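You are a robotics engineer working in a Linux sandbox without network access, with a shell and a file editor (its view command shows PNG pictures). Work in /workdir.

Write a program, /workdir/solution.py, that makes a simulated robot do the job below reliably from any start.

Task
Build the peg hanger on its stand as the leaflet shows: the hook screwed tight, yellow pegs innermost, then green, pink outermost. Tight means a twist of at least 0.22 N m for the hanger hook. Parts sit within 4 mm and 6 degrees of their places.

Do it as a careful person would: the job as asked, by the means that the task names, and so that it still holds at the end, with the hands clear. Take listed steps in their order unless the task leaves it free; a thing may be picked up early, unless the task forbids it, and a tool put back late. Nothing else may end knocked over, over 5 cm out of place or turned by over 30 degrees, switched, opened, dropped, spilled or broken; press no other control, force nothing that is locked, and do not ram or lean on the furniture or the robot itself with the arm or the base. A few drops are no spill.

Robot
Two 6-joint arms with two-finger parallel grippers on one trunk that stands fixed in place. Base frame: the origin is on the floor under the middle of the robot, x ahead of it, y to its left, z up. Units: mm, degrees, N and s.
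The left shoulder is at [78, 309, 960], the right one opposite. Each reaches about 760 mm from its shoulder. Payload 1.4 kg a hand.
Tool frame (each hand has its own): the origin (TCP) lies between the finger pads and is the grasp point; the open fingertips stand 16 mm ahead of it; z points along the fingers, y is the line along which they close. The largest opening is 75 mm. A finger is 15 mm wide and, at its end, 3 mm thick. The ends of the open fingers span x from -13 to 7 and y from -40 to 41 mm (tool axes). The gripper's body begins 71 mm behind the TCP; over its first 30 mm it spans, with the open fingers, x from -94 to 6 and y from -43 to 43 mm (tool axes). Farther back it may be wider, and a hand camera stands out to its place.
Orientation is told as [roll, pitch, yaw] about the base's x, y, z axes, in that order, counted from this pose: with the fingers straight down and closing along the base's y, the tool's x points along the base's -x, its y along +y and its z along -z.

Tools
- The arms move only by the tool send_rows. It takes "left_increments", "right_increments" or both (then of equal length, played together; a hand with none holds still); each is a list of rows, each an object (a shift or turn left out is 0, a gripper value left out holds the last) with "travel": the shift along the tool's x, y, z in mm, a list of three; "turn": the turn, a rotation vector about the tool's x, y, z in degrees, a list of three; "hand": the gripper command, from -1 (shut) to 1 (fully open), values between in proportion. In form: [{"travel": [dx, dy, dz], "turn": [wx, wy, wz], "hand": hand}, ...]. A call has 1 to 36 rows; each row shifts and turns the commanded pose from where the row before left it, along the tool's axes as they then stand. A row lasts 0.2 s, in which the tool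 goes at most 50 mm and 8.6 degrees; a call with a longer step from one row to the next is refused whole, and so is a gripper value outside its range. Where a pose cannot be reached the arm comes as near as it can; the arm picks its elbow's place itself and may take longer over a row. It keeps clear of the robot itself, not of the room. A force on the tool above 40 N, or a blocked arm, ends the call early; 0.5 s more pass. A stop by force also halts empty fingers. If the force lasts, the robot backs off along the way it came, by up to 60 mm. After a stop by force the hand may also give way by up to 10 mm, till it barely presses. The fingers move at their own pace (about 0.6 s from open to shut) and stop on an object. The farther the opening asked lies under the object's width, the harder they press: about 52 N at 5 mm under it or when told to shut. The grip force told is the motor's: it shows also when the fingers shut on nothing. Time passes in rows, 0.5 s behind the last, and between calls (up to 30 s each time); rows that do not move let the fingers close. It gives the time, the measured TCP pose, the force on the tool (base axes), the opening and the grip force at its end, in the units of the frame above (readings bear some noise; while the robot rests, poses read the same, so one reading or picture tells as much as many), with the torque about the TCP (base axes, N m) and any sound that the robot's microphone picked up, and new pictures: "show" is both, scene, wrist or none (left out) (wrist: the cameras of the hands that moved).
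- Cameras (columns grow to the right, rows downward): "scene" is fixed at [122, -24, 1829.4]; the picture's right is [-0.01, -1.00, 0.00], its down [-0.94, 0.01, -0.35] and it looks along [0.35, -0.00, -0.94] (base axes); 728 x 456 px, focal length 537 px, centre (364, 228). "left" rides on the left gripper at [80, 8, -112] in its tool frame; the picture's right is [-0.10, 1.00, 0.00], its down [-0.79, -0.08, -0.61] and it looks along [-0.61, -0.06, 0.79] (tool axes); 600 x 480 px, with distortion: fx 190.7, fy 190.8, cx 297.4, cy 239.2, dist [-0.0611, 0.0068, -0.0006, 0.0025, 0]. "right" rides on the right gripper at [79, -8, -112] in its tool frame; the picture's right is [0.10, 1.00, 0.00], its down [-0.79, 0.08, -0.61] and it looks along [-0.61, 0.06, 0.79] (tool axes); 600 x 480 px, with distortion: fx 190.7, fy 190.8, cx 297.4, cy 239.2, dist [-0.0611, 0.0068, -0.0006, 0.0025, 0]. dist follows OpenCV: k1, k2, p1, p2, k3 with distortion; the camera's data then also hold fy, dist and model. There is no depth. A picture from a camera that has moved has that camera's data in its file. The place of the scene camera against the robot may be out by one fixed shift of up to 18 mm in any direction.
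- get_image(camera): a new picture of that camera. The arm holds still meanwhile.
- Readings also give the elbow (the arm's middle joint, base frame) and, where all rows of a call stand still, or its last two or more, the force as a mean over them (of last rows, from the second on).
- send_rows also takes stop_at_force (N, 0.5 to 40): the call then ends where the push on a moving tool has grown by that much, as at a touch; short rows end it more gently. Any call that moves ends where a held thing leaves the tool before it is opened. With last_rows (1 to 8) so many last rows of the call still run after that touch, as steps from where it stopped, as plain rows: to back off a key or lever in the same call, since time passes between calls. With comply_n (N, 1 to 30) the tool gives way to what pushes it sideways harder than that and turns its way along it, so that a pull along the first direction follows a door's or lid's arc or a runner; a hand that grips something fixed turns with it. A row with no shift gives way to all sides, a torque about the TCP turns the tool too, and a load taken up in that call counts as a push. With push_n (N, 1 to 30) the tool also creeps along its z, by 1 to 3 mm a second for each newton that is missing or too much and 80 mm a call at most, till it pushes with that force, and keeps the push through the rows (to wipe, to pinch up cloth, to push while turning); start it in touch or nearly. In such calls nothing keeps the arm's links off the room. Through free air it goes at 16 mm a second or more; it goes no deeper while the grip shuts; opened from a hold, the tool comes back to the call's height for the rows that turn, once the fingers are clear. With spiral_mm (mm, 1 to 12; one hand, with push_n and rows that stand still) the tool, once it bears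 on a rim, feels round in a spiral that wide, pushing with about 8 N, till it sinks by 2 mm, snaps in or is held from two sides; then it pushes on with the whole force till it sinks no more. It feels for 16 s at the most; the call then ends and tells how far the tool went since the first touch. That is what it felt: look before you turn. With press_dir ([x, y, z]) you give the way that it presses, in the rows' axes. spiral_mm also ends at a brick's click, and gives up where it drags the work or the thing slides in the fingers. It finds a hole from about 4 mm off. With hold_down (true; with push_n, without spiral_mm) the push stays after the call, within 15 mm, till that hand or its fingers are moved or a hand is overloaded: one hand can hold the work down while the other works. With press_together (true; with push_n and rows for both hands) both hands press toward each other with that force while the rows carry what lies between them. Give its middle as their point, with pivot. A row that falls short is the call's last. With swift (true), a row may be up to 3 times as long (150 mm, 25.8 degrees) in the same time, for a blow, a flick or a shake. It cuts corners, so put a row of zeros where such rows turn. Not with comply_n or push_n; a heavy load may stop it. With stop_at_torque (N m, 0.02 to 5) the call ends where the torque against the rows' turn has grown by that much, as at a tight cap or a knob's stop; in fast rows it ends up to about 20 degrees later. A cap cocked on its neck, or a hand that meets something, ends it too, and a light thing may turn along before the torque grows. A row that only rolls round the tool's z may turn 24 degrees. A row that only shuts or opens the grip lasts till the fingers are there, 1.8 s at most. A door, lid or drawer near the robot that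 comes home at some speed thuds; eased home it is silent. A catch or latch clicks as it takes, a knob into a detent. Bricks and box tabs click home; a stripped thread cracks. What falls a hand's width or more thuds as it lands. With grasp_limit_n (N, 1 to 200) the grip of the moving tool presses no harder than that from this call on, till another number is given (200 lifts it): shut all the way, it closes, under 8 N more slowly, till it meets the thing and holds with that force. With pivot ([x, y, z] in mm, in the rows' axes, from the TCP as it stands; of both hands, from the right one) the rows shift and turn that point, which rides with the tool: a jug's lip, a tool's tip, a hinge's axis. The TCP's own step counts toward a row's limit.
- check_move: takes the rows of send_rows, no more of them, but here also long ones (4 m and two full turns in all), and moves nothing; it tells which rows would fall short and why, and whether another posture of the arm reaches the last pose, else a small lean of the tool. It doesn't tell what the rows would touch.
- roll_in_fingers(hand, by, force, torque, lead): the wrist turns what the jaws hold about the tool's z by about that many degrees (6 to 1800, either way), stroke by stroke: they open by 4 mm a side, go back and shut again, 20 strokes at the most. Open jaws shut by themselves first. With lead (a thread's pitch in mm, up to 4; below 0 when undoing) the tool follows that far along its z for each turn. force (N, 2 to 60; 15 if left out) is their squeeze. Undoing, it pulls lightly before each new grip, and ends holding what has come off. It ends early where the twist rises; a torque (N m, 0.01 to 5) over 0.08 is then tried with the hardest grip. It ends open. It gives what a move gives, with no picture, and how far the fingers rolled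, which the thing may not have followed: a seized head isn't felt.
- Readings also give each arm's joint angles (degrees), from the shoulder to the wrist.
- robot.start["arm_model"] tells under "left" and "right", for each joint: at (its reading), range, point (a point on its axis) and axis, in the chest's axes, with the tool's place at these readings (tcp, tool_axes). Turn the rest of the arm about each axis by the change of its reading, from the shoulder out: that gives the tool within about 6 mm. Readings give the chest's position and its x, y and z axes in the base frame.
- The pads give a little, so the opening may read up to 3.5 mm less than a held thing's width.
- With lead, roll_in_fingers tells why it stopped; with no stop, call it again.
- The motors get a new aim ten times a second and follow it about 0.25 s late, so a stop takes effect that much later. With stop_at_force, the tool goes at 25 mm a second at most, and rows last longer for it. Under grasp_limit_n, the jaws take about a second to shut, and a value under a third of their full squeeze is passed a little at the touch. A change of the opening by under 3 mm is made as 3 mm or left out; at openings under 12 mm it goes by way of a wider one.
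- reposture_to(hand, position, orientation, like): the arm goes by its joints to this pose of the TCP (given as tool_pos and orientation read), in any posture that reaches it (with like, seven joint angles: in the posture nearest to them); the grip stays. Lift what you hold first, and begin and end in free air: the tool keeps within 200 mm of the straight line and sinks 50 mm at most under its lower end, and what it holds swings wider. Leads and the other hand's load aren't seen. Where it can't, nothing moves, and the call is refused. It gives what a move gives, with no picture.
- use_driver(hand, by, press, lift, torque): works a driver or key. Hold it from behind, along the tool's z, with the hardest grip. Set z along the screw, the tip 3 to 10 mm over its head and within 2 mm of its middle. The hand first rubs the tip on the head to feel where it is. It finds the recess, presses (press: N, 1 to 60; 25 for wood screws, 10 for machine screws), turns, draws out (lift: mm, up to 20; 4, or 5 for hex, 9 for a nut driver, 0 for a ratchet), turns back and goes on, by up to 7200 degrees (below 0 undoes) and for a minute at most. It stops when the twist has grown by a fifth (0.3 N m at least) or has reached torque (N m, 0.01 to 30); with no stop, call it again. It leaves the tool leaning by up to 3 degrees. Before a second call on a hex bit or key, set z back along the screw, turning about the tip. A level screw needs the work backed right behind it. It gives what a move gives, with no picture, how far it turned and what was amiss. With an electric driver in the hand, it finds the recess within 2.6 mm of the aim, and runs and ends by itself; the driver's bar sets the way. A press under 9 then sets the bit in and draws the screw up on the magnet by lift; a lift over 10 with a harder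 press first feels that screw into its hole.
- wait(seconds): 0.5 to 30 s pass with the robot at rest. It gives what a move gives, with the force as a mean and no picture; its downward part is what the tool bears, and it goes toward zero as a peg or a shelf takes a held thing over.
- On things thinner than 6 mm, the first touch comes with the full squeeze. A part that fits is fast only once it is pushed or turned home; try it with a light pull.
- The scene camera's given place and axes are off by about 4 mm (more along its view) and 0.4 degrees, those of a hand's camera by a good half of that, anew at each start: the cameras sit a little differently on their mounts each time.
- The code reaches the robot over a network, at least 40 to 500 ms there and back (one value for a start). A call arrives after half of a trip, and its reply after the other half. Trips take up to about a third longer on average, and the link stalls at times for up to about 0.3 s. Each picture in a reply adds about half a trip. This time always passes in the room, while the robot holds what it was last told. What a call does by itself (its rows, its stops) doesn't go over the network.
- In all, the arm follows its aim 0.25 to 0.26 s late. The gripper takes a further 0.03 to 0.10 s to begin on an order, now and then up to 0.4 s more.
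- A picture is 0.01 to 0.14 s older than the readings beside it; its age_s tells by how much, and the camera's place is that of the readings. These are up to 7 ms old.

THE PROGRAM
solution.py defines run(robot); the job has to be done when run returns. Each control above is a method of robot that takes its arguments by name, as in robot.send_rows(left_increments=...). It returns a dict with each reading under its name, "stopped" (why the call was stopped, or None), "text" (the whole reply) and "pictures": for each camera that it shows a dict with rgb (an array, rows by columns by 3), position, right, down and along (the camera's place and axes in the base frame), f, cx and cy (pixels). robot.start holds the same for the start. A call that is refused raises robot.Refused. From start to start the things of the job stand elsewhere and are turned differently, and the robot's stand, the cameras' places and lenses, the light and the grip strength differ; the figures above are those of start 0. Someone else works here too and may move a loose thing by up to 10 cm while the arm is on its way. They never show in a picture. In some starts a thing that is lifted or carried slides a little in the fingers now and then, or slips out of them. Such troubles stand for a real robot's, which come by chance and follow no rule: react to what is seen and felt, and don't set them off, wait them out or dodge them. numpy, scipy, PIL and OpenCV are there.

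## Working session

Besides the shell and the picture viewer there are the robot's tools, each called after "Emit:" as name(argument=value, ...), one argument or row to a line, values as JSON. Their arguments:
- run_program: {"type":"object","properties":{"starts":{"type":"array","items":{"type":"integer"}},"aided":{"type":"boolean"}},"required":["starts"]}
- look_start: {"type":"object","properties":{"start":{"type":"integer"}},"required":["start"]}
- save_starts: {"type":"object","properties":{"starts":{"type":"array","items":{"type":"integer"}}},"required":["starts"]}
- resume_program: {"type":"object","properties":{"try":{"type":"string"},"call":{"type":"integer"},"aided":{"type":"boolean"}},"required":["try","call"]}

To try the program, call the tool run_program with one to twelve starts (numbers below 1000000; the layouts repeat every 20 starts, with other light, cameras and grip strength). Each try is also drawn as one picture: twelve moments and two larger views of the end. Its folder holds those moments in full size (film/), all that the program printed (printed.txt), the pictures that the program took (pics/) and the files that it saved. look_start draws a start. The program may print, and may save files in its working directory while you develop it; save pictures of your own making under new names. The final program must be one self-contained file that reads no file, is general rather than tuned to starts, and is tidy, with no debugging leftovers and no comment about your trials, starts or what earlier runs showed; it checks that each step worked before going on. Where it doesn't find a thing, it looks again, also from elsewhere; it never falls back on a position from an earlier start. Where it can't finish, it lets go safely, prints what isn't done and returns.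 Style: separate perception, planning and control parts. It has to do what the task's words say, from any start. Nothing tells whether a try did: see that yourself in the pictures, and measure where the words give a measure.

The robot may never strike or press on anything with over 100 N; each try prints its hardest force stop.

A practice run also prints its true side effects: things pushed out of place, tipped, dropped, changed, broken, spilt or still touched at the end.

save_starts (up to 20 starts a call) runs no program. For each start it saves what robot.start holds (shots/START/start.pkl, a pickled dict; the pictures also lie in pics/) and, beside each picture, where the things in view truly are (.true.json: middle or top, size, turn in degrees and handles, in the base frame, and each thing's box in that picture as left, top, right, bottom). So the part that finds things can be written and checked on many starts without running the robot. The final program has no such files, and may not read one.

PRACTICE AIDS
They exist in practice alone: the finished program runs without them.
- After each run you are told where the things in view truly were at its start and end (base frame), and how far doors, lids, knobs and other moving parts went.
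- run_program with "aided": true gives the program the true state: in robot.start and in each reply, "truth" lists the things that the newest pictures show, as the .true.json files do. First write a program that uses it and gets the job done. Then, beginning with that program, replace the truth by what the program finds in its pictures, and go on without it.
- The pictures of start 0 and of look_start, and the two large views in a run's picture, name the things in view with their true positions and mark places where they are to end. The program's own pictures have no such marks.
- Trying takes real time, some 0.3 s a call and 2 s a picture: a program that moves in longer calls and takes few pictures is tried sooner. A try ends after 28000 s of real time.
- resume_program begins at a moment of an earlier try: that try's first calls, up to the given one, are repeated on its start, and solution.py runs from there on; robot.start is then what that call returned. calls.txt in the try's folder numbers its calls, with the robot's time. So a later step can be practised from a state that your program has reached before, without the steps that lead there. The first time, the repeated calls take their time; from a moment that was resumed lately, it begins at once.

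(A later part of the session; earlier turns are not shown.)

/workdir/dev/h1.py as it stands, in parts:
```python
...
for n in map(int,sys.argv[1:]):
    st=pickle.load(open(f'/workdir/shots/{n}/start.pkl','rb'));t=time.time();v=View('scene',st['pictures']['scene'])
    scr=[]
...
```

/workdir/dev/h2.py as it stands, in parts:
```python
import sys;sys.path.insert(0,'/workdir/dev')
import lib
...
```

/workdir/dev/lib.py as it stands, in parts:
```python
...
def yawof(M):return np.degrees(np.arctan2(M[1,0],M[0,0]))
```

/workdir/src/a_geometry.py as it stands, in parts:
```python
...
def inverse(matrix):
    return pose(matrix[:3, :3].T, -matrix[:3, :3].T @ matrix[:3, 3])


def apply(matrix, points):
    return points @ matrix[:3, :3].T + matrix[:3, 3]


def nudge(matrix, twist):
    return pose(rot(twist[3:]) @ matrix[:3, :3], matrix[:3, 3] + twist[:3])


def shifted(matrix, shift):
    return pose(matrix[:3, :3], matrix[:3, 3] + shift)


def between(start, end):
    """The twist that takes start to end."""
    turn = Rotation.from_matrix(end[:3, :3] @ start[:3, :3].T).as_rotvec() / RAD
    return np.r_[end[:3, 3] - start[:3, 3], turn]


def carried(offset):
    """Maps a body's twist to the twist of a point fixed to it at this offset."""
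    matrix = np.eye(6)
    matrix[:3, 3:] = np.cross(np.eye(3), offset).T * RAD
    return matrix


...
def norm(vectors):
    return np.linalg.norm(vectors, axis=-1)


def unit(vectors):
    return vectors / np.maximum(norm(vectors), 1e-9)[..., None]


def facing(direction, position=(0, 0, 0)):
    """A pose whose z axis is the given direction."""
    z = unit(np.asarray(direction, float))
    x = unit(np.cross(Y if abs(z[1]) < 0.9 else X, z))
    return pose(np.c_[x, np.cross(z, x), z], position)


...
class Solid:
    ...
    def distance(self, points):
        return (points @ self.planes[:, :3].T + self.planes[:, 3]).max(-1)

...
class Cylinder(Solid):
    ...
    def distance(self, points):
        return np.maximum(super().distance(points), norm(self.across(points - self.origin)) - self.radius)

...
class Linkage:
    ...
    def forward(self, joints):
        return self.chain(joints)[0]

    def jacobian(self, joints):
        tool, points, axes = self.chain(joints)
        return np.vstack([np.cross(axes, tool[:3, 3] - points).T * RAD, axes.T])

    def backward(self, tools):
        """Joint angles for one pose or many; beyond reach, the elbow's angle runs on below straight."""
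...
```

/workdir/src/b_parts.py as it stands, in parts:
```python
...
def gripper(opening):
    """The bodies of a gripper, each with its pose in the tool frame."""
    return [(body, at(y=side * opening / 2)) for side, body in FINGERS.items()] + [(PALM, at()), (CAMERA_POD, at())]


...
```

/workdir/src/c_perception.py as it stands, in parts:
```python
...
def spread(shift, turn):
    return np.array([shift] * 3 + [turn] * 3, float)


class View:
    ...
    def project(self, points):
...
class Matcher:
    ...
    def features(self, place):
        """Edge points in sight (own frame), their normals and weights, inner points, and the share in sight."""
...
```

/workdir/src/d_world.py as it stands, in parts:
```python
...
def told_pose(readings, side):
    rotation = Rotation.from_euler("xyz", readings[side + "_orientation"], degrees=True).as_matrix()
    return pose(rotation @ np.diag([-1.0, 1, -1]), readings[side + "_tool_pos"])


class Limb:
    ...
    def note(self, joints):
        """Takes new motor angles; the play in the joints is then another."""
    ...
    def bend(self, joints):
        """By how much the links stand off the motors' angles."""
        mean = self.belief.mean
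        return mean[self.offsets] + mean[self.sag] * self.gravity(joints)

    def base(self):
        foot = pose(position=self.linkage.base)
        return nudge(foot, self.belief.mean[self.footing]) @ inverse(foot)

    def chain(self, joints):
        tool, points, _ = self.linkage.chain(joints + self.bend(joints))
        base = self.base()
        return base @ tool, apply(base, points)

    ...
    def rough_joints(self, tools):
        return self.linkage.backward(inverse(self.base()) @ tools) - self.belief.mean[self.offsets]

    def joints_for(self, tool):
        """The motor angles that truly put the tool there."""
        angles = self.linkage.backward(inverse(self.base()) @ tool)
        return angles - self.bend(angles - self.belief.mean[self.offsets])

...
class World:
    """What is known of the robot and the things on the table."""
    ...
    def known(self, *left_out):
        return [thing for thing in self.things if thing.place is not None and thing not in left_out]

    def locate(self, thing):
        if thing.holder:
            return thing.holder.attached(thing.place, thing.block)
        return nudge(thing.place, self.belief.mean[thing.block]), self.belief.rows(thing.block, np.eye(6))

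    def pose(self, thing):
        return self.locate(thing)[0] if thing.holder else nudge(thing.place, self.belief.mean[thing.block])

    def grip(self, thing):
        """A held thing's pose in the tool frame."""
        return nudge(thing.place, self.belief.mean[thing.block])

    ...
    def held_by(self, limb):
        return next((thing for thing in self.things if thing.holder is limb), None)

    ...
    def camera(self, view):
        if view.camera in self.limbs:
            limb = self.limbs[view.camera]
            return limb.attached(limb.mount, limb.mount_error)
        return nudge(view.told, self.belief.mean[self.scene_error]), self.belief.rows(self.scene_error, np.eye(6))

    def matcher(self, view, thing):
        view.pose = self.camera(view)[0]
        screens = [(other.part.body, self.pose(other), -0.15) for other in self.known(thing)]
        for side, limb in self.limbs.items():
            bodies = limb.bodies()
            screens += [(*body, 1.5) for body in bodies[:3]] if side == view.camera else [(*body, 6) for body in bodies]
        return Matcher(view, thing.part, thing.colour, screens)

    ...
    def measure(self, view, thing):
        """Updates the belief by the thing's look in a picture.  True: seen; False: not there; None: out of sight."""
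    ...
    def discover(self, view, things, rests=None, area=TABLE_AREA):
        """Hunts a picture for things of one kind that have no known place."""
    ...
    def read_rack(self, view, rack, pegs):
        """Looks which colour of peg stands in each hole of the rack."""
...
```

```bash
cd /workdir; cat > src/e_planning.py <<'E'


# ======================================================================================
# Planning
# ======================================================================================

FULL_OPENING = 75.0
JOINT_MARGIN = 3.5


@dataclass(eq=False)
class Grasp:
    """The tool's pose in a part's frame, the part's width there, and how good a hold that is."""
    tool: np.ndarray
    width: float
    worth: float

    @property
    def opening(self):
        return min(FULL_OPENING, self.width + (20 if self.width > 30 else 13))


def pinches(point, axis, width, worth, bites):
    """Grasps that close along an axis on a point, from all round; a bite is how far the tips reach past it."""
    for sign, angle, bite in itertools.product((1, -1), range(0, 360, 5), bites):
        frame = facing(sign * axis, point) @ pose(rot(90 * X) @ rot(angle * Y))
        yield Grasp(frame @ at(1 + 0.15 * (bite - 4), 0, bite - 16), width, worth + 0.06 * bite)


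def round_pinches(point, width, worth, bites, yaws=range(0, 180, 15)):
    return [grasp for yaw in yaws for grasp in pinches(np.array(point), rot(yaw * Z) @ Y, width, worth, bites)]


def part_grasps():
    hub = [grasp for yaw in (0, 90) for x in (-14, 0, 14)
           for grasp in round_pinches(rot(yaw * Z) @ (x, 0, 18), 52, 1 - abs(x) / 30, (10,), [yaw])]
    hub += round_pinches((0, 0, STUD_TOP - 9), 9.4, -1, (8,))
    arm = [grasp for x in (-64, -57, -50, -43) for grasp in round_pinches((x, 0, -4), 19.7, 1, (4, 7, 11), [0])]
    arm += round_pinches((RINGS[0], 0, -4), 29.8, -0.2, (7, 11), (-24, -12, 0, 12, 24))
    hook = round_pinches((0, 0, HOOK_EYE), 44, 1, (12,), [90]) + round_pinches((0, 0, HOOK_EYE - 6), 7.5, 1, (14,), [0])
    peg = round_pinches((0, 0, -3.5), 22.2, 1, (3, 4, 5))
    return {HUB: hub, ARM: arm, HOOK: hook, PEG: peg}


GRASPS = part_grasps()


class Obstacles:
    """The table and everything on it, as a cloud of points."""

    def __init__(self, world, limb, *left_out):
        things = [thing for thing in world.known(*left_out) if thing.holder is not limb]
        clouds = [apply(world.pose(thing), thing.part.body.cloud) for thing in things]
        for other in world.limbs.values():
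            if other is not limb:
                clouds += [apply(place, body.corners) for body, place in other.bodies()]
        self.cloud = np.vstack(clouds)
        self.tree = cKDTree(self.cloud)

    def clearance(self, bodies, horizon=25.0):
        least = horizon
        for body, place in bodies:
            least = min(least, apply(place, body.corners)[:, 2].min() - TABLE)
            near = self.tree.query_ball_point(apply(place, body.centre), body.radius + max(least, 0))
            if near:
                least = min(least, body.distance(apply(inverse(place), self.cloud[near])).min())
        return least


def hand_at(tool, opening):
    return [(body, tool @ place) for body, place in gripper(opening)]


def fits(part, grasp):
    """Whether the fingers can shut on the part there without meeting it elsewhere first."""
    cloud = apply(inverse(grasp.tool), part.body.cloud)
    gaps = [body.distance(apply(inverse(place), cloud)).min() for body, place in gripper(grasp.width + 2)]
    return min(gaps[:2]) > 0 and min(gaps[2:]) > 4


@dataclass
class Carry:
    """One pick and place: which hand takes the thing how, and where it brings it."""
    limb: Limb
    grasp: Grasp
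    goal: np.ndarray
    score: float
    final: bool = True


class Planner:
    def __init__(self, world):
        self.world = world

    def reach(self, limb, tools, lift):
        """Joint room at these tool poses and straight above them."""
        raised = tools.copy()
        raised[..., 2, 3] += lift
        return np.minimum(*(limb.linkage.room(limb.rough_joints(poses)) for poses in (tools, raised))) - JOINT_MARGIN

    def ease(self, limb, tools, lift):
        """A score for working at these tool poses; minus infinity where the arm cannot."""
        room = self.reach(limb, tools, lift)
        tilt = np.arccos(np.clip(-tools[..., 2, 2], -1, 1)) / RAD
        return np.where((room > 0) & (tilt < 80), np.minimum(room, 20) / 25 - np.maximum(tilt - 35, 0) / 40, -np.inf)

    def elbow_room(self, obstacles, tool, opening, lift):
        """A score for the space round the gripper there and on its way up."""
        bodies = [hand_at(shifted(tool, rise * Z), opening) for rise in (0, min(lift, 20), lift)]
        fingers = obstacles.clearance([body for hand in bodies for body in hand[:2]], 4)
        if fingers < 1.2:
            return -np.inf
        rest = obstacles.clearance([body for hand in bodies for body in hand[2:]], 15)
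        return -np.inf if rest < 5 else (fingers - 4) / 6 + (rest - 15) / 15

    def options(self, thing, place, goals, lifts, limbs=None, grasps=None, patience=250):
        """The best carry of a thing from a place to any of the goals, or None."""
        grasps = grasps or GRASPS[thing.part]
        holds, worths = np.array([grasp.tool for grasp in grasps]), np.array([grasp.worth for grasp in grasps])
        best = None
        for limb in limbs or self.world.limbs.values():
            obstacles = Obstacles(self.world, limb, thing)
            start = worths + self.ease(limb, place @ holds, lifts[0])
            usable = np.flatnonzero(np.isfinite(start))
            scores = start[usable] + self.ease(limb, np.array(goals)[:, None] @ holds[usable], lifts[1])
            taking, trials = {}, 0
            for flat in np.argsort(-scores, axis=None):
                goal, index = np.unravel_index(flat, scores.shape)
                score, grasp = scores[goal, index], grasps[usable[index]]
                if score <= (best.score if best else -np.inf) or trials > patience * (1 if best else 6):
                    break
                if index not in taking:
                    trials += 1
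                    taking[index] = self.elbow_room(obstacles, place @ grasp.tool, grasp.opening, lifts[0]) \
                        if fits(thing.part, grasp) else -np.inf
                score += taking[index]
                if score > (best.score if best else -np.inf):
                    trials += 1
                    score += self.elbow_room(obstacles, goals[goal] @ grasp.tool, grasp.opening, lifts[1])
                    if score > (best.score if best else -np.inf):
                        best = Carry(limb, grasp, goals[goal], score)
        return best

    def route(self, limb, target, opening=None):
        """Joint waypoints from where the arm is to the target that keep clear of everything."""
        held = self.world.held_by(limb)
        obstacles, start = Obstacles(self.world, limb), limb.joints

        def clearance(joints):
            bodies = limb.bodies(joints, opening)
            if held:
                bodies.append((held.part.body, limb.chain(joints)[0] @ self.world.grip(held)))
            return obstacles.clearance(bodies)

        ends = [(limb.chain(joints)[0][:3, 3], clearance(joints)) for joints in (start, target)]

        def shortfall(waypoints, enough):
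            worst = 0
            for joints in RANDOM.permutation(spaced(limb.linkage, [start] + waypoints, 10, 5)):
                position = limb.linkage.forward(joints + limb.bend(joints))[:3, 3]
                wanted = min([22] + [gap - 3 + 0.25 * norm(position - end) for end, gap in ends])
                worst = max(worst, wanted - clearance(joints))
                if worst >= enough:
                    break
            return worst

        best, least = None, np.inf
        for waypoints in self.detours(limb, start, target):
            short = shortfall(waypoints, least)
            if short < least:
                best, least = waypoints, short
            if least <= 0:
                break
        return best if least < 12 else None

    @staticmethod
    def detours(limb, start, target):
        """Ways from start to target: straight, then ever higher and nearer to the arm's base."""
        linkage = limb.linkage

        def over(joints, rise, back):
            tool = linkage.forward(joints)
            inward = unit((linkage.base - tool[:3, 3]) * (1, 1, 0))
            for more in (0, 30, 60, 100):
                tip = rot(0.2 * more * np.cross(Z, inward))
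                via = linkage.backward(pose(tip @ tool[:3, :3], tool[:3, 3] + rise * Z + (back + more / 3) * inward))
                if linkage.room(via) > 2:
                    break
            return np.clip(via, linkage.limits[:, 0] + 2, linkage.limits[:, 1] - 2)

        yield [target]
        for rise, back in ((30, 0), (70, 0), (30, 80), (110, 0), (70, 80), (160, 40), (20, 160), (110, 160)):
            first, last = over(start, rise, back), over(target, rise, back)
            yield from ([first, target], [last, target], [first, last, target])
            if back:
                yield [over(start, rise, 0), first, last, over(target, rise, 0), target]


def spaced(linkage, waypoints, step, turn):
    """Joint angles along the waypoints, so close that the tool moves about a step or a turn between them."""
    path = []
    for start, end in zip(waypoints, waypoints[1:]):
        twists = np.array([linkage.jacobian(start + share * (end - start)) @ (end - start) for share in (0, 0.5, 1)])
        count = int(max(norm(twists[:, :3]).max() / step, norm(twists[:, 3:]).max() / turn)) + 1
        path += list(np.linspace(start, end, count + 1)[1:])
    return path
E
cat > src/f_control.py <<'E'


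# ======================================================================================
# Control
# ======================================================================================

class Setback(Exception):
    """A step did not work; the job looks again and tries anew."""


class Hand:
    """Drives one soft arm.  Its joints stick, so fine moves carry a small tremor that dies away."""
    STIFFNESS = np.array([80, 80, 80, 10, 10, 10]) * RAD
    TREMOR = np.array([0.25, 0.9, -0.45, -0.5, -0.55, 0.38])

    def __init__(self, robot, world, side):
        self.robot, self.world, self.side = robot, world, side
        self.limb = world.limbs[side]
        self.linkage = self.limb.linkage
        self.aim, self.target, self.trim = told_pose(robot.start, side), self.limb.joints, np.zeros(6)
        self.reply = robot.start

    def take(self, reply):
        self.reply = reply
        for side, limb in self.world.limbs.items():
            limb.note(limb.linkage.backward(told_pose(reply, side)))
            limb.opening = reply[side + "_gripper_width"]
        if reply["stopped"]:
            self.aim, self.target = told_pose(reply, self.side), self.limb.joints
            raise Setback(reply["stopped"])

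    def anchor(self):
        """Makes the robot's commanded pose known: the rows only add to it."""
        self.take(self.robot.reposture_to(hand=self.side, position=self.reply[self.side + "_tool_pos"],
                                          orientation=self.reply[self.side + "_orientation"],
                                          like=self.reply[self.side + "_joint angles"]))

    def send(self, path, opening=None):
        """Commands these joint angles, one after the other."""
        rows = []
        for joints in path:
            limits = self.linkage.limits
            goal = self.linkage.forward(np.clip(joints + self.trim, limits[:, 0] + 0.5, limits[:, 1] - 0.5))
            start, twist = self.aim, between(self.aim, goal)
            count = int(max(norm(twist[:3]) / 48, norm(twist[3:]) / 8.3)) + 1
            for share in np.arange(1, count + 1) / count:
                ahead = nudge(start, share * twist)
                step = between(np.eye(4), inverse(self.aim) @ ahead)
                rows.append({"travel": step[:3].tolist(), "turn": step[3:].tolist()})
                self.aim = ahead
        if opening is not None:
            rows[0]["hand"] = 2 * opening / FULL_OPENING - 1
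        for first in range(0, len(rows), 36):
            self.take(self.robot.send_rows(**{self.side + "_increments": rows[first:first + 36]}))

    def trembling(self, path, calming=9, strength=1.3):
        """The path with a tremor on it, which fades while the arm stays at its end."""
        sizes = np.r_[np.full(len(path), strength), np.linspace(strength, 0.6, calming), 0]
        path = list(path) + [path[-1]] * (calming + 1)
        return [joints + self.TREMOR * size * (-1) ** row for row, (joints, size) in enumerate(zip(path, sizes))]

    def tool(self):
        return self.limb.tool()[0]

    def sweep(self, waypoints, opening=None):
        """A quick move through free air."""
        path = spaced(self.linkage, [self.target] + waypoints, 30, 7)
        self.target = waypoints[-1]
        self.send(path + self.trembling(path[-1:], 7, 1.5), opening)

    def line(self, goal, step):
        start = self.limb.chain(self.target)[0]
        twist = between(start, goal)
        count = int(max(norm(twist[:3]), 2 * norm(twist[3:])) / step) + 1
        return [self.limb.joints_for(nudge(start, twist * (row + 1) / count)) for row in range(count)]

    def glide(self, goal, step=4.0, force=0.0):
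        """A slow straight move, which may end pressing down with a force."""
        path = self.line(goal, step)
        self.target = path[-1]
        self.send(self.trembling(path + [self.target + self.load(-force * Z) * share for share in (0.5, 1) if force]))

    def load(self, force, point=None, torque=(0, 0, 0)):
        """How far to command the joints past where they stand to bear on a point with this force."""
        slopes = self.linkage.jacobian(self.limb.joints)
        if point is not None:
            slopes = carried(point - self.tool()[:3, 3]) @ slopes
        return (slopes[:3].T @ force / RAD / 1000 + slopes[3:].T @ torque) / self.STIFFNESS

    def settle(self, goal, across=0.8, upright=1.5, point=None, tries=4):
        """Brings the tool, or a point that it carries, to rest at the goal in free air."""
        point = goal[:3, 3] if point is None else point
        for _ in range(tries):
            self.glide(goal, 8)
            self.trim = np.clip(self.trim + 0.35 * (self.target - self.limb.joints), -0.8, 0.8)
            miss = (carried(point - goal[:3, 3]) @ self.linkage.jacobian(self.target) @ (self.target - self.limb.joints))[:3]
            LOG("settle", miss, self.trim)
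            if norm(miss[:2]) < across and abs(miss[2]) < upright:
                return

    def relax(self):
        """Takes all load off the arm where it stands."""
        self.target = self.limb.joints
        self.send(self.trembling([self.target], 4, 0.9))

    def fingers(self, opening):
        self.send([self.target] * 5, opening)

    def view(self):
        return self.world.view(self.side, self.robot.get_image(camera=self.side)["pictures"][self.side])


def LOG(*arguments):
    pass
E
cat > dev/h3.py <<'E'
import sys;sys.path.insert(0,'/workdir/dev')
from lib import *
import json
print({p.name:len(g) for p,g in GRASPS.items()})
def desc(c,place):
    if c is None:return 'None'
    def d(M):
        t=M@c.grasp.tool;return f'az{np.degrees(np.arctan2(t[0,1]*-1,t[1,1])):.0f} tl{np.degrees(np.arccos(-t[2,2])):.0f}'
    return f'{c.limb.side[0]} {c.score:.1f} w{c.grasp.width:.0f} at{c.grasp.tool[:3,3].round()} {d(place)} > {d(c.goal)}'
for n in map(int,sys.argv[1:]):
    st=pickle.load(open(f'/workdir/shots/{n}/start.pkl','rb'));W=World(st);tr=json.load(open(f'/workdir/shots/{n}/pics/000_scene.true.json'))['things']
    for k,l in W.limbs.items():l.joints=np.array([-50,5,95,80,90,0.])
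    def add(p,c,M):t=W.new(p,c);W.put(t,M,np.zeros(6));return t
    stand=add(STAND,'wood',at(535,0,740,45));hub=[add(HUB,'white',at(*t['centre'][:2],740,t['yaw'])) for t in tr if 'hub' in t['name']]
    arms=[add(ARM,'blue',at(*t['centre'][:2],776,t['yaw'])) for t in tr if 'arm' in t['name']]
    if len(arms)==4:M=W.pose(arms[0]).copy();M[:3,3]=np.mean([W.pose(a)[:3,3] for a in arms],0);M[2,3]=740;add(RAILS,'wood',M)
    P=Planner(W);t=time.time();S=W.pose(stand)@at(z=POST_TOP)
    if hub:print(n,'hub',W.pose(hub[0])[:3,3],desc(P.options(hub[0],W.pose(hub[0]),[S@at(yaw=a) for a in range(0,360,90)],(25,30)),W.pose(hub[0])),round(time.time()-t,1));W.put(hub[0],S,np.zeros(6))
    for a in arms[:1]:
        for y in (90,270):t=time.time();print('   arm',y+45,round(yawof(W.pose(a))),desc(P.options(a,W.pose(a),[S@at(yaw=y)@at(SOCKET-TONGUE,0,HUB_TOP+ARM_THICK)],(35,35)),W.pose(a)),round(time.time()-t,1))
E
time python3 dev/h3.py 0 1 2 5 8 9 12 17
```

```text
{'hub': 2592, 'arm': 3168, 'hook': 288, 'peg': 5184}
0 hub [551. 158. 740.] l 3.2 w52 at[-5.  0. 22.] az-94 tl30 > az-45 tl30 0.0
   arm 135 -74 l 2.0 w30 at[-16.  -1.  -0.] az94 tl20 > az-57 tl20 0.1
   arm 315 -74 l 1.8 w30 at[-25.  -1.  -1.] az-62 tl40 > az-33 tl40 0.1
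1 hub [725. 240. 740.] l 0.5 w9 at[-0. -7. 47.] az1 tl45 > az-45 tl45 0.1
   arm 135 -86 l 2.1 w30 at[-16.  -1.  -0.] az82 tl20 > az-57 tl20 0.1
   arm 315 -86 l 1.8 w30 at[-25.  -1.  -1.] az-74 tl40 > az-33 tl40 0.1
2 hub [744. 202. 740.] l -0.5 w9 at[ 2. -7. 46.] az-12 tl50 > az-30 tl50 0.1
   arm 135 -90 l 2.1 w30 at[-16.  -1.  -0.] az78 tl20 > az-57 tl20 0.1
   arm 315 -90 l 1.8 w30 at[-25.  -1.  -1.] az-78 tl40 > az-33 tl40 0.1
5 hub [651. 237. 740.] l 3.2 w52 at[-0. -5. 22.] az-25 tl30 > az-45 tl30 0.0
   arm 135 -54 None 0.0
   arm 315 -54 l 1.8 w30 at[-25.  -1.  -1.] az-42 tl40 > az-33 tl40 0.1
8 hub [698. 226. 740.] l 2.3 w52 at[ -0. -19.  22.] az-18 tl35 > az-45 tl35 0.0
   arm 135 -67 l 1.6 w30 at[-16.  -2.   4.] az89 tl20 > az-69 tl20 0.0
   arm 315 -67 l 1.8 w30 at[-25.  -1.  -1.] az-55 tl40 > az-33 tl40 0.1
9 hub [718. 238. 740.] l 0.6 w9 at[ 3. -6. 47.] az8 tl45 > az-15 tl45 0.1
   arm 135 -117 l 2.3 w20 at[-49.   0.   5.] az63 tl35 > az-45 tl35 0.1
   arm 315 -117 None 0.0
12 hub [653. 266. 740.] l 3.2 w52 at[-0. -5. 22.] az-17 tl30 > az-45 tl30 0.0
   arm 135 -88 l 2.0 w30 at[-17.  -1.   0.] az80 tl15 > az-57 tl15 0.1
   arm 315 -88 l 1.8 w30 at[-25.  -1.  -1.] az-76 tl40 > az-33 tl40 0.1
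17 hub [782. 181. 740.] None 0.0
   arm 135 -111 l 2.2 w20 at[-49.   0.   5.] az69 tl35 > az-45 tl35 0.1
   arm 315 -111 l 1.3 w30 at[-25.  -1.  -1.] az-99 tl40 > az-33 tl40 0.0
real	0m3.339s
user	0m3.454s
sys	0m0.088s
```

```bash
cd /workdir; cat > src/g_job.py <<'E'


# ======================================================================================
# The job
# ======================================================================================

PARKED = np.array([-55.0, 5, 95, 80, 90, 0])


@dataclass
class Seat:
    """A place for a part on another thing: its poses there, how deep it goes in, and its leading point."""
    base: Thing
    poses: list
    depth: float
    tip: np.ndarray
    force: float = 0.0


class Job:
    def __init__(self, robot):
        self.robot, self.world = robot, World(robot.start)
        self.planner = Planner(self.world)
        self.hands = {side: Hand(robot, self.world, side) for side in self.world.limbs}
        new = self.world.new
        self.leaflet, self.rack, self.stand = new(LEAFLET, "white"), new(RACK, "wood"), new(STAND, "wood", loose=False)
        self.hub, self.hook, self.rails = new(HUB, "white"), new(HOOK, "white"), new(RAILS, "wood")
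        self.arms = [new(ARM, "blue") for _ in range(4)]
        self.pegs = [new(PEG, colour) for colour in PEG_COLOURS for _ in range(4)]

    def search(self, view):
        world = self.world
        for things in ([self.leaflet], [self.rack], [self.stand], [self.hub], [self.hook], self.arms):
            world.discover(view, things)
        if self.rack.place is not None:
            world.read_rack(view, self.rack, self.pegs)

    def look(self, hand, *things):
        """Takes a hand's picture and measures the stand, these things and the held one."""
        view, held = hand.view(), self.world.held_by(hand.limb)
        things = dict.fromkeys(thing for thing in (self.stand, *things, held) if thing and thing.place is not None)
        seen = {thing: self.world.measure(view, thing) for thing in things}
        SHOW(view, things)
        return seen

    def go(self, hand, tool, opening=None):
        self.travel(hand, hand.limb.joints_for(tool), opening)

    def travel(self, hand, joints, opening=None):
        waypoints = self.planner.route(hand.limb, joints, opening)
        if waypoints is None:
            raise Setback("no clear way")
        hand.sweep(waypoints, opening)

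    def park(self, hand):
        if np.abs(hand.target - PARKED).max() > 3:
            self.travel(hand, PARKED)

    def survey(self):
        world = self.world
        for hand in self.hands.values():
            hand.anchor()
            hand.sweep([PARKED])
        self.search(world.view("scene", self.robot.get_image(camera="scene")["pictures"]["scene"]))
        for side, sign in (("right", -1), ("left", 1)):
            hand = self.hands[side]
            for x, y, z, heading, tilt in ((370, 250, 960, 0, 35), (450, 330, 930, -50, 30), (400, 110, 910, -15, 40)):
                self.go(hand, pose(rot(sign * heading * Z) @ rot((180 - tilt) * Y), (x, sign * y, z)))
                view = hand.view()
                for thing in sorted(world.known(), key=lambda thing: (thing is not self.stand, thing.part is PEG)):
                    if norm(world.pose(thing)[:3, 3] - view.told[:3, 3]) < 480 or thing is self.stand:
                        world.measure(view, thing)
                self.search(view)
                SHOW(view, world.known())
            if side == "right":
                self.park(hand)
        middle = np.mean([world.pose(arm)[:3, 3] for arm in self.arms], axis=0)
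        world.put(self.rails, pose(world.pose(self.arms[0])[:3, :3], (*middle[:2], TABLE)), RESTING, world.locate(self.arms[0]))

    def nearby(self, thing, count=2):
        place = self.world.pose(thing)[:3, 3]
        others = [other for other in self.world.known(thing, self.leaflet, self.rails) if not other.holder]
        return sorted(others, key=lambda other: norm(self.world.pose(other)[:3, 3] - place))[:count]

    def pick(self, hand, thing, grasp, lift):
        world = self.world
        planned = world.pose(thing) @ grasp.tool
        self.go(hand, shifted(planned, 25 * Z), grasp.opening)
        for rise in (18, 0, 0, 0):
            if not self.look(hand, *self.nearby(thing), thing)[thing] and rise:
                raise Setback(f"the {thing} is not where it was")
            goal = world.pose(thing) @ grasp.tool
            miss = between(hand.tool(), goal)
            LOG("pick", rise, miss, between(planned, goal))
            if norm(miss[:2]) < 1.8 and abs(miss[2]) < 1.6:
                break
            hand.settle(shifted(goal, rise * Z), 1.2, 2.5 if rise else 1.2)
        hand.fingers(0)
        LOG("shut", hand.limb.opening, grasp.width)
        place, jacobian = world.locate(thing)
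        world.put(thing, place, spread(1.2, 2), (place, jacobian), hand.limb)
        hand.glide(shifted(hand.tool(), lift * Z), 5)
        if not self.look(hand)[thing]:
            raise Setback(f"the {thing} did not come along")
        LOG("grip", between(inverse(grasp.tool), world.grip(thing)))

    def release(self, hand, thing, opening):
        hand.relax()
        hand.fingers(opening)
        place, jacobian = self.world.locate(thing)
        self.world.put(thing, place, spread(1.5, 2.5), (place, jacobian))
        hand.glide(shifted(hand.tool(), 25 * Z), 6)

    def insert(self, hand, thing, seat, local):
        world = self.world

        def seated():
            return world.pose(seat.base) @ local

        def tool_for(rise, aside=np.zeros(3)):
            return shifted(seated(), rise * Z + aside) @ inverse(world.grip(thing))

        def tip_miss():
            return apply(world.pose(thing), seat.tip) - apply(seated(), seat.tip)

        self.go(hand, tool_for(seat.depth + 20))
        self.look(hand, seat.base)
        for attempt in range(8):
            for _ in range(3):
                hand.settle(tool_for(seat.depth + 4), 0.6, 2, apply(seated(), seat.tip + (seat.depth + 4) * Z))
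                self.look(hand, seat.base)
                LOG("hover", tip_miss(), between(seated(), world.pose(thing))[3:])
                if norm(tip_miss()[:2]) < 0.8:
                    break
            aside = rot(137 * attempt * Z) @ X * 0.8 * np.sqrt(attempt)
            hand.glide(tool_for(seat.depth - 5, aside), 1.5, 1.5)
            LOG("try", aside, tip_miss(), hand.reply[hand.side + "_ft_force"])
            if tip_miss()[2] < seat.depth - 3:
                break
        else:
            raise Setback("no entry")
        for force in (2, 5, 10, 18):
            hand.glide(tool_for(max(0, tip_miss()[2] - 10)), 2.5, force)
            LOG("push", force, tip_miss(), hand.reply[hand.side + "_ft_force"], hand.reply["text"].splitlines()[-2:])
        hand.relax()
        self.look(hand, seat.base)
        LOG("home", tip_miss(), between(seated(), world.pose(thing))[3:])


def SHOW(*arguments):
    pass
E
cat > dev/hooks.py <<'E'
"""development logging"""
import lib,time,pickle,traceback
from lib import *
T0=time.time();F=open('log.txt','w');J=None;N=[0];buf=[]
def log(*a):
    if buf:print('   see',' | '.join(buf),file=F);buf.clear()
    if a:print(f'[{time.time()-T0:.0f}]',*a,file=F,flush=True)
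def trace(view,thing,fit,place,expected):
    if fit:d=between(place,fit.pose);s=d+fit.pull;buf.append(f'{thing.part.name} {fit.quality:.2f}/{fit.seen:.1f} {norm(d[:3]):.1f} X{s@np.linalg.solve(expected+fit.covariance,s):.0f}')
    else:buf.append(thing.part.name+' -')
def show(view,things):
    W=J.world;N[0]+=1;buf.insert(0,f'#{N[0]}');log()
    things=[t for t in things if t.place is not None];view.pose=W.camera(view)[0]
    im=cv2.resize(view.image.astype(np.uint8),None,fx=2,fy=2,interpolation=cv2.INTER_CUBIC)
    for t in things:
        M=W.pose(t)
        for p in view.project(apply(M,W.matcher(view,t).features(M)[0])):cv2.circle(im,tuple(np.round(((p+.5)*2-.5)*16).astype(int)),10,(255,0,0),-1,cv2.LINE_AA,4)
    if view.camera!='scene':im=im[::-1,::-1]
    cv2.imwrite(f'o{N[0]:03d}.jpg',im[...,::-1])
    pickle.dump(dict(camera=view.camera,rgb=view.image.astype(np.uint8),pose=view.pose,told=view.told,focal=view.focal,middle=view.middle,dist=view.distortion,things=[(t.part.name,t.colour,W.pose(t),bool(t.holder),t in things) for t in W.known()],tools={k:(l.tool()[0],l.opening) for k,l in W.limbs.items()}),open(f'v{N[0]:03d}.pkl','wb'))
lib.LOG=log;lib.TRACE=trace;lib.SHOW=show
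def job(robot):
    global J
    J=Job(robot);return J
def dump(name):
    W=J.world
    pickle.dump(dict(mean=W.belief.mean,cov=W.belief.covariance,things=[(t.place,t.holder and t.holder.side,t.done) for t in W.things],hands={k:(h.aim,h.target,h.trim,h.limb.joints,h.limb.opening) for k,h in J.hands.items()},calls=len(CALLS)),open(name+'.pkl','wb'));log('DUMP',name,'time',max(h.reply['time'] for h in J.hands.values()))
CALLS=[]
def restore(robot,path,start):
    global J
    now=robot.start
    class R:
        def __getattr__(s,k):return getattr(robot,k)
    r=R();r.start=pickle.load(open(start,'rb'));J=Job(r);W=J.world;d=pickle.load(open(path,'rb'))
    W.belief.mean,W.belief.covariance=d['mean'],d['cov']
    for t,(p,h,dn) in zip(W.things,d['things']):t.place,t.holder,t.done=p,h and W.limbs[h],dn
    for k,h in J.hands.items():h.aim,h.target,h.trim,h.limb.joints,h.limb.opening=d['hands'][k];h.reply=now
    return J
E
cat > solution.py <<'E'
import sys;sys.path.insert(0,'/workdir/dev')
import hooks
from hooks import *
def run(robot):
    pickle.dump(dict(robot.start),open('start.pkl','wb'))
    J=job(robot);W=J.world
    try:
        J.survey();dump('survey')
        for t in W.known():log(t,W.pose(t)[:3,3],round(yawof(W.pose(t)),1))
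        hand=J.hands['left']
        seat=Seat(J.stand,[at(z=POST_TOP,yaw=a) for a in range(0,360,90)],TENON_TOP-POST_TOP,np.zeros(3))
        c=J.planner.options(J.hub,W.pose(J.hub),[W.pose(J.stand)@p for p in seat.poses],(25,30))
        local=inverse(W.pose(J.stand))@c.goal
        J.pick(hand,J.hub,c.grasp,25)
        J.insert(hand,J.hub,seat,local);J.release(hand,J.hub,75);J.look(hand,J.hub)
        log('hub on stand',between(local,inverse(W.pose(J.stand))@W.pose(J.hub)));dump('hub')
        seat=Seat(J.hub,[at(yaw=y)@at(SOCKET-TONGUE,0,HUB_TOP+ARM_THICK) for y in range(0,360,90)],-TONGUE_END-ARM_THICK,np.array([TONGUE,0,TONGUE_END]))
        for i in range(2):
            best=max(filter(lambda x:x[0],[(J.planner.options(a,W.pose(a),[W.pose(J.hub)@p for p in seat.poses],(35,35)),a) for a in J.arms if not a.done]),key=lambda x:x[0].score)
            c,a=best;local=inverse(W.pose(J.hub))@c.goal;seat.poses=[p for p in seat.poses if norm(p[:3,3]-local[:3,3])>5]
            log('arm',c.grasp.tool[:3,3],c.grasp.width,yawof(c.goal))
            J.pick(hand,a,c.grasp,35);J.insert(hand,a,seat,local);J.release(hand,a,c.grasp.opening);J.look(hand,J.hub,a);a.done=True
            log('arm in hub',between(local,inverse(W.pose(J.hub))@W.pose(a)));dump(f'arm{i}')
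    except Exception:log(traceback.format_exc())
E
```

```text
(no output)
```

Emit:
run_program(
  starts=[20],
)

```text
start 20: the program ran to its end; ended at 314 s after 121 calls; force stops 0; side effects: sock arm3 is still touched; picture: runs/009_start20/film.png
truly, at the start (base frame, mm): hanger hub middle [551.0, 158.0, 765.0], turned -94.0 degrees; hanger arm middle [414.0, 295.0, 761.0], turned -74.0 degrees; hanger arm middle [462.0, 308.0, 761.0], turned -74.0 degrees; hanger arm middle [510.0, 322.0, 761.0], turned -74.0 degrees; hanger arm middle [558.0, 336.0, 761.0], turned -74.0 degrees; hanging peg middle [510.0, -369.0, 797.0], turned -90.0 degrees; hanging peg middle [460.0, -231.0, 797.0], turned -90.0 degrees; hanging peg middle [460.0, -369.0, 797.0], turned -90.0 degrees; hanging peg middle [560.0, -369.0, 797.0], turned -90.0 degrees; hanging peg middle [460.0, -323.0, 797.0], turned -90.0 degrees; hanging peg middle [510.0, -277.0, 797.0], turned -90.0 degrees; hanging peg middle [560.0, -231.0, 797.0], turned -90.0 degrees; hanging peg middle [510.0, -231.0, 797.0], turned -90.0 degrees; hanging peg middle [560.0, -277.0, 797.0], turned -90.0 degrees; hanging peg middle [560.0, -323.0, 797.0], turned -90.0 degrees; hanging peg middle [460.0, -277.0, 797.0], turned -90.0 degrees
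truly, at the end (base frame, mm): hanger hub middle [536.0, -1.0, 852.0], turned -136.0 degrees; hanger arm middle [414.0, 295.0, 761.0], turned -74.0 degrees; hanger arm middle [462.0, 308.0, 761.0], turned -74.0 degrees; hanger arm middle [474.0, 62.0, 854.0], turned 134.0 degrees; hanger arm middle [595.0, -66.0, 840.0], turned -48.0 degrees; hanging peg middle [510.0, -369.0, 797.0], turned -90.0 degrees; hanging peg middle [460.0, -231.0, 797.0], turned -90.0 degrees; hanging peg middle [460.0, -369.0, 797.0], turned -90.0 degrees; hanging peg middle [560.0, -369.0, 797.0], turned -90.0 degrees; hanging peg middle [460.0, -323.0, 797.0], turned -90.0 degrees; hanging peg middle [510.0, -277.0, 797.0], turned -90.0 degrees; hanging peg middle [560.0, -231.0, 797.0], turned -90.0 degrees; hanging peg middle [510.0, -231.0, 797.0], turned -90.0 degrees; hanging peg middle [560.0, -277.0, 797.0], turned -90.0 degrees; hanging peg middle [560.0, -323.0, 797.0], turned -90.0 degrees; hanging peg middle [460.0, -277.0, 797.0], turned -90.0 degrees
```

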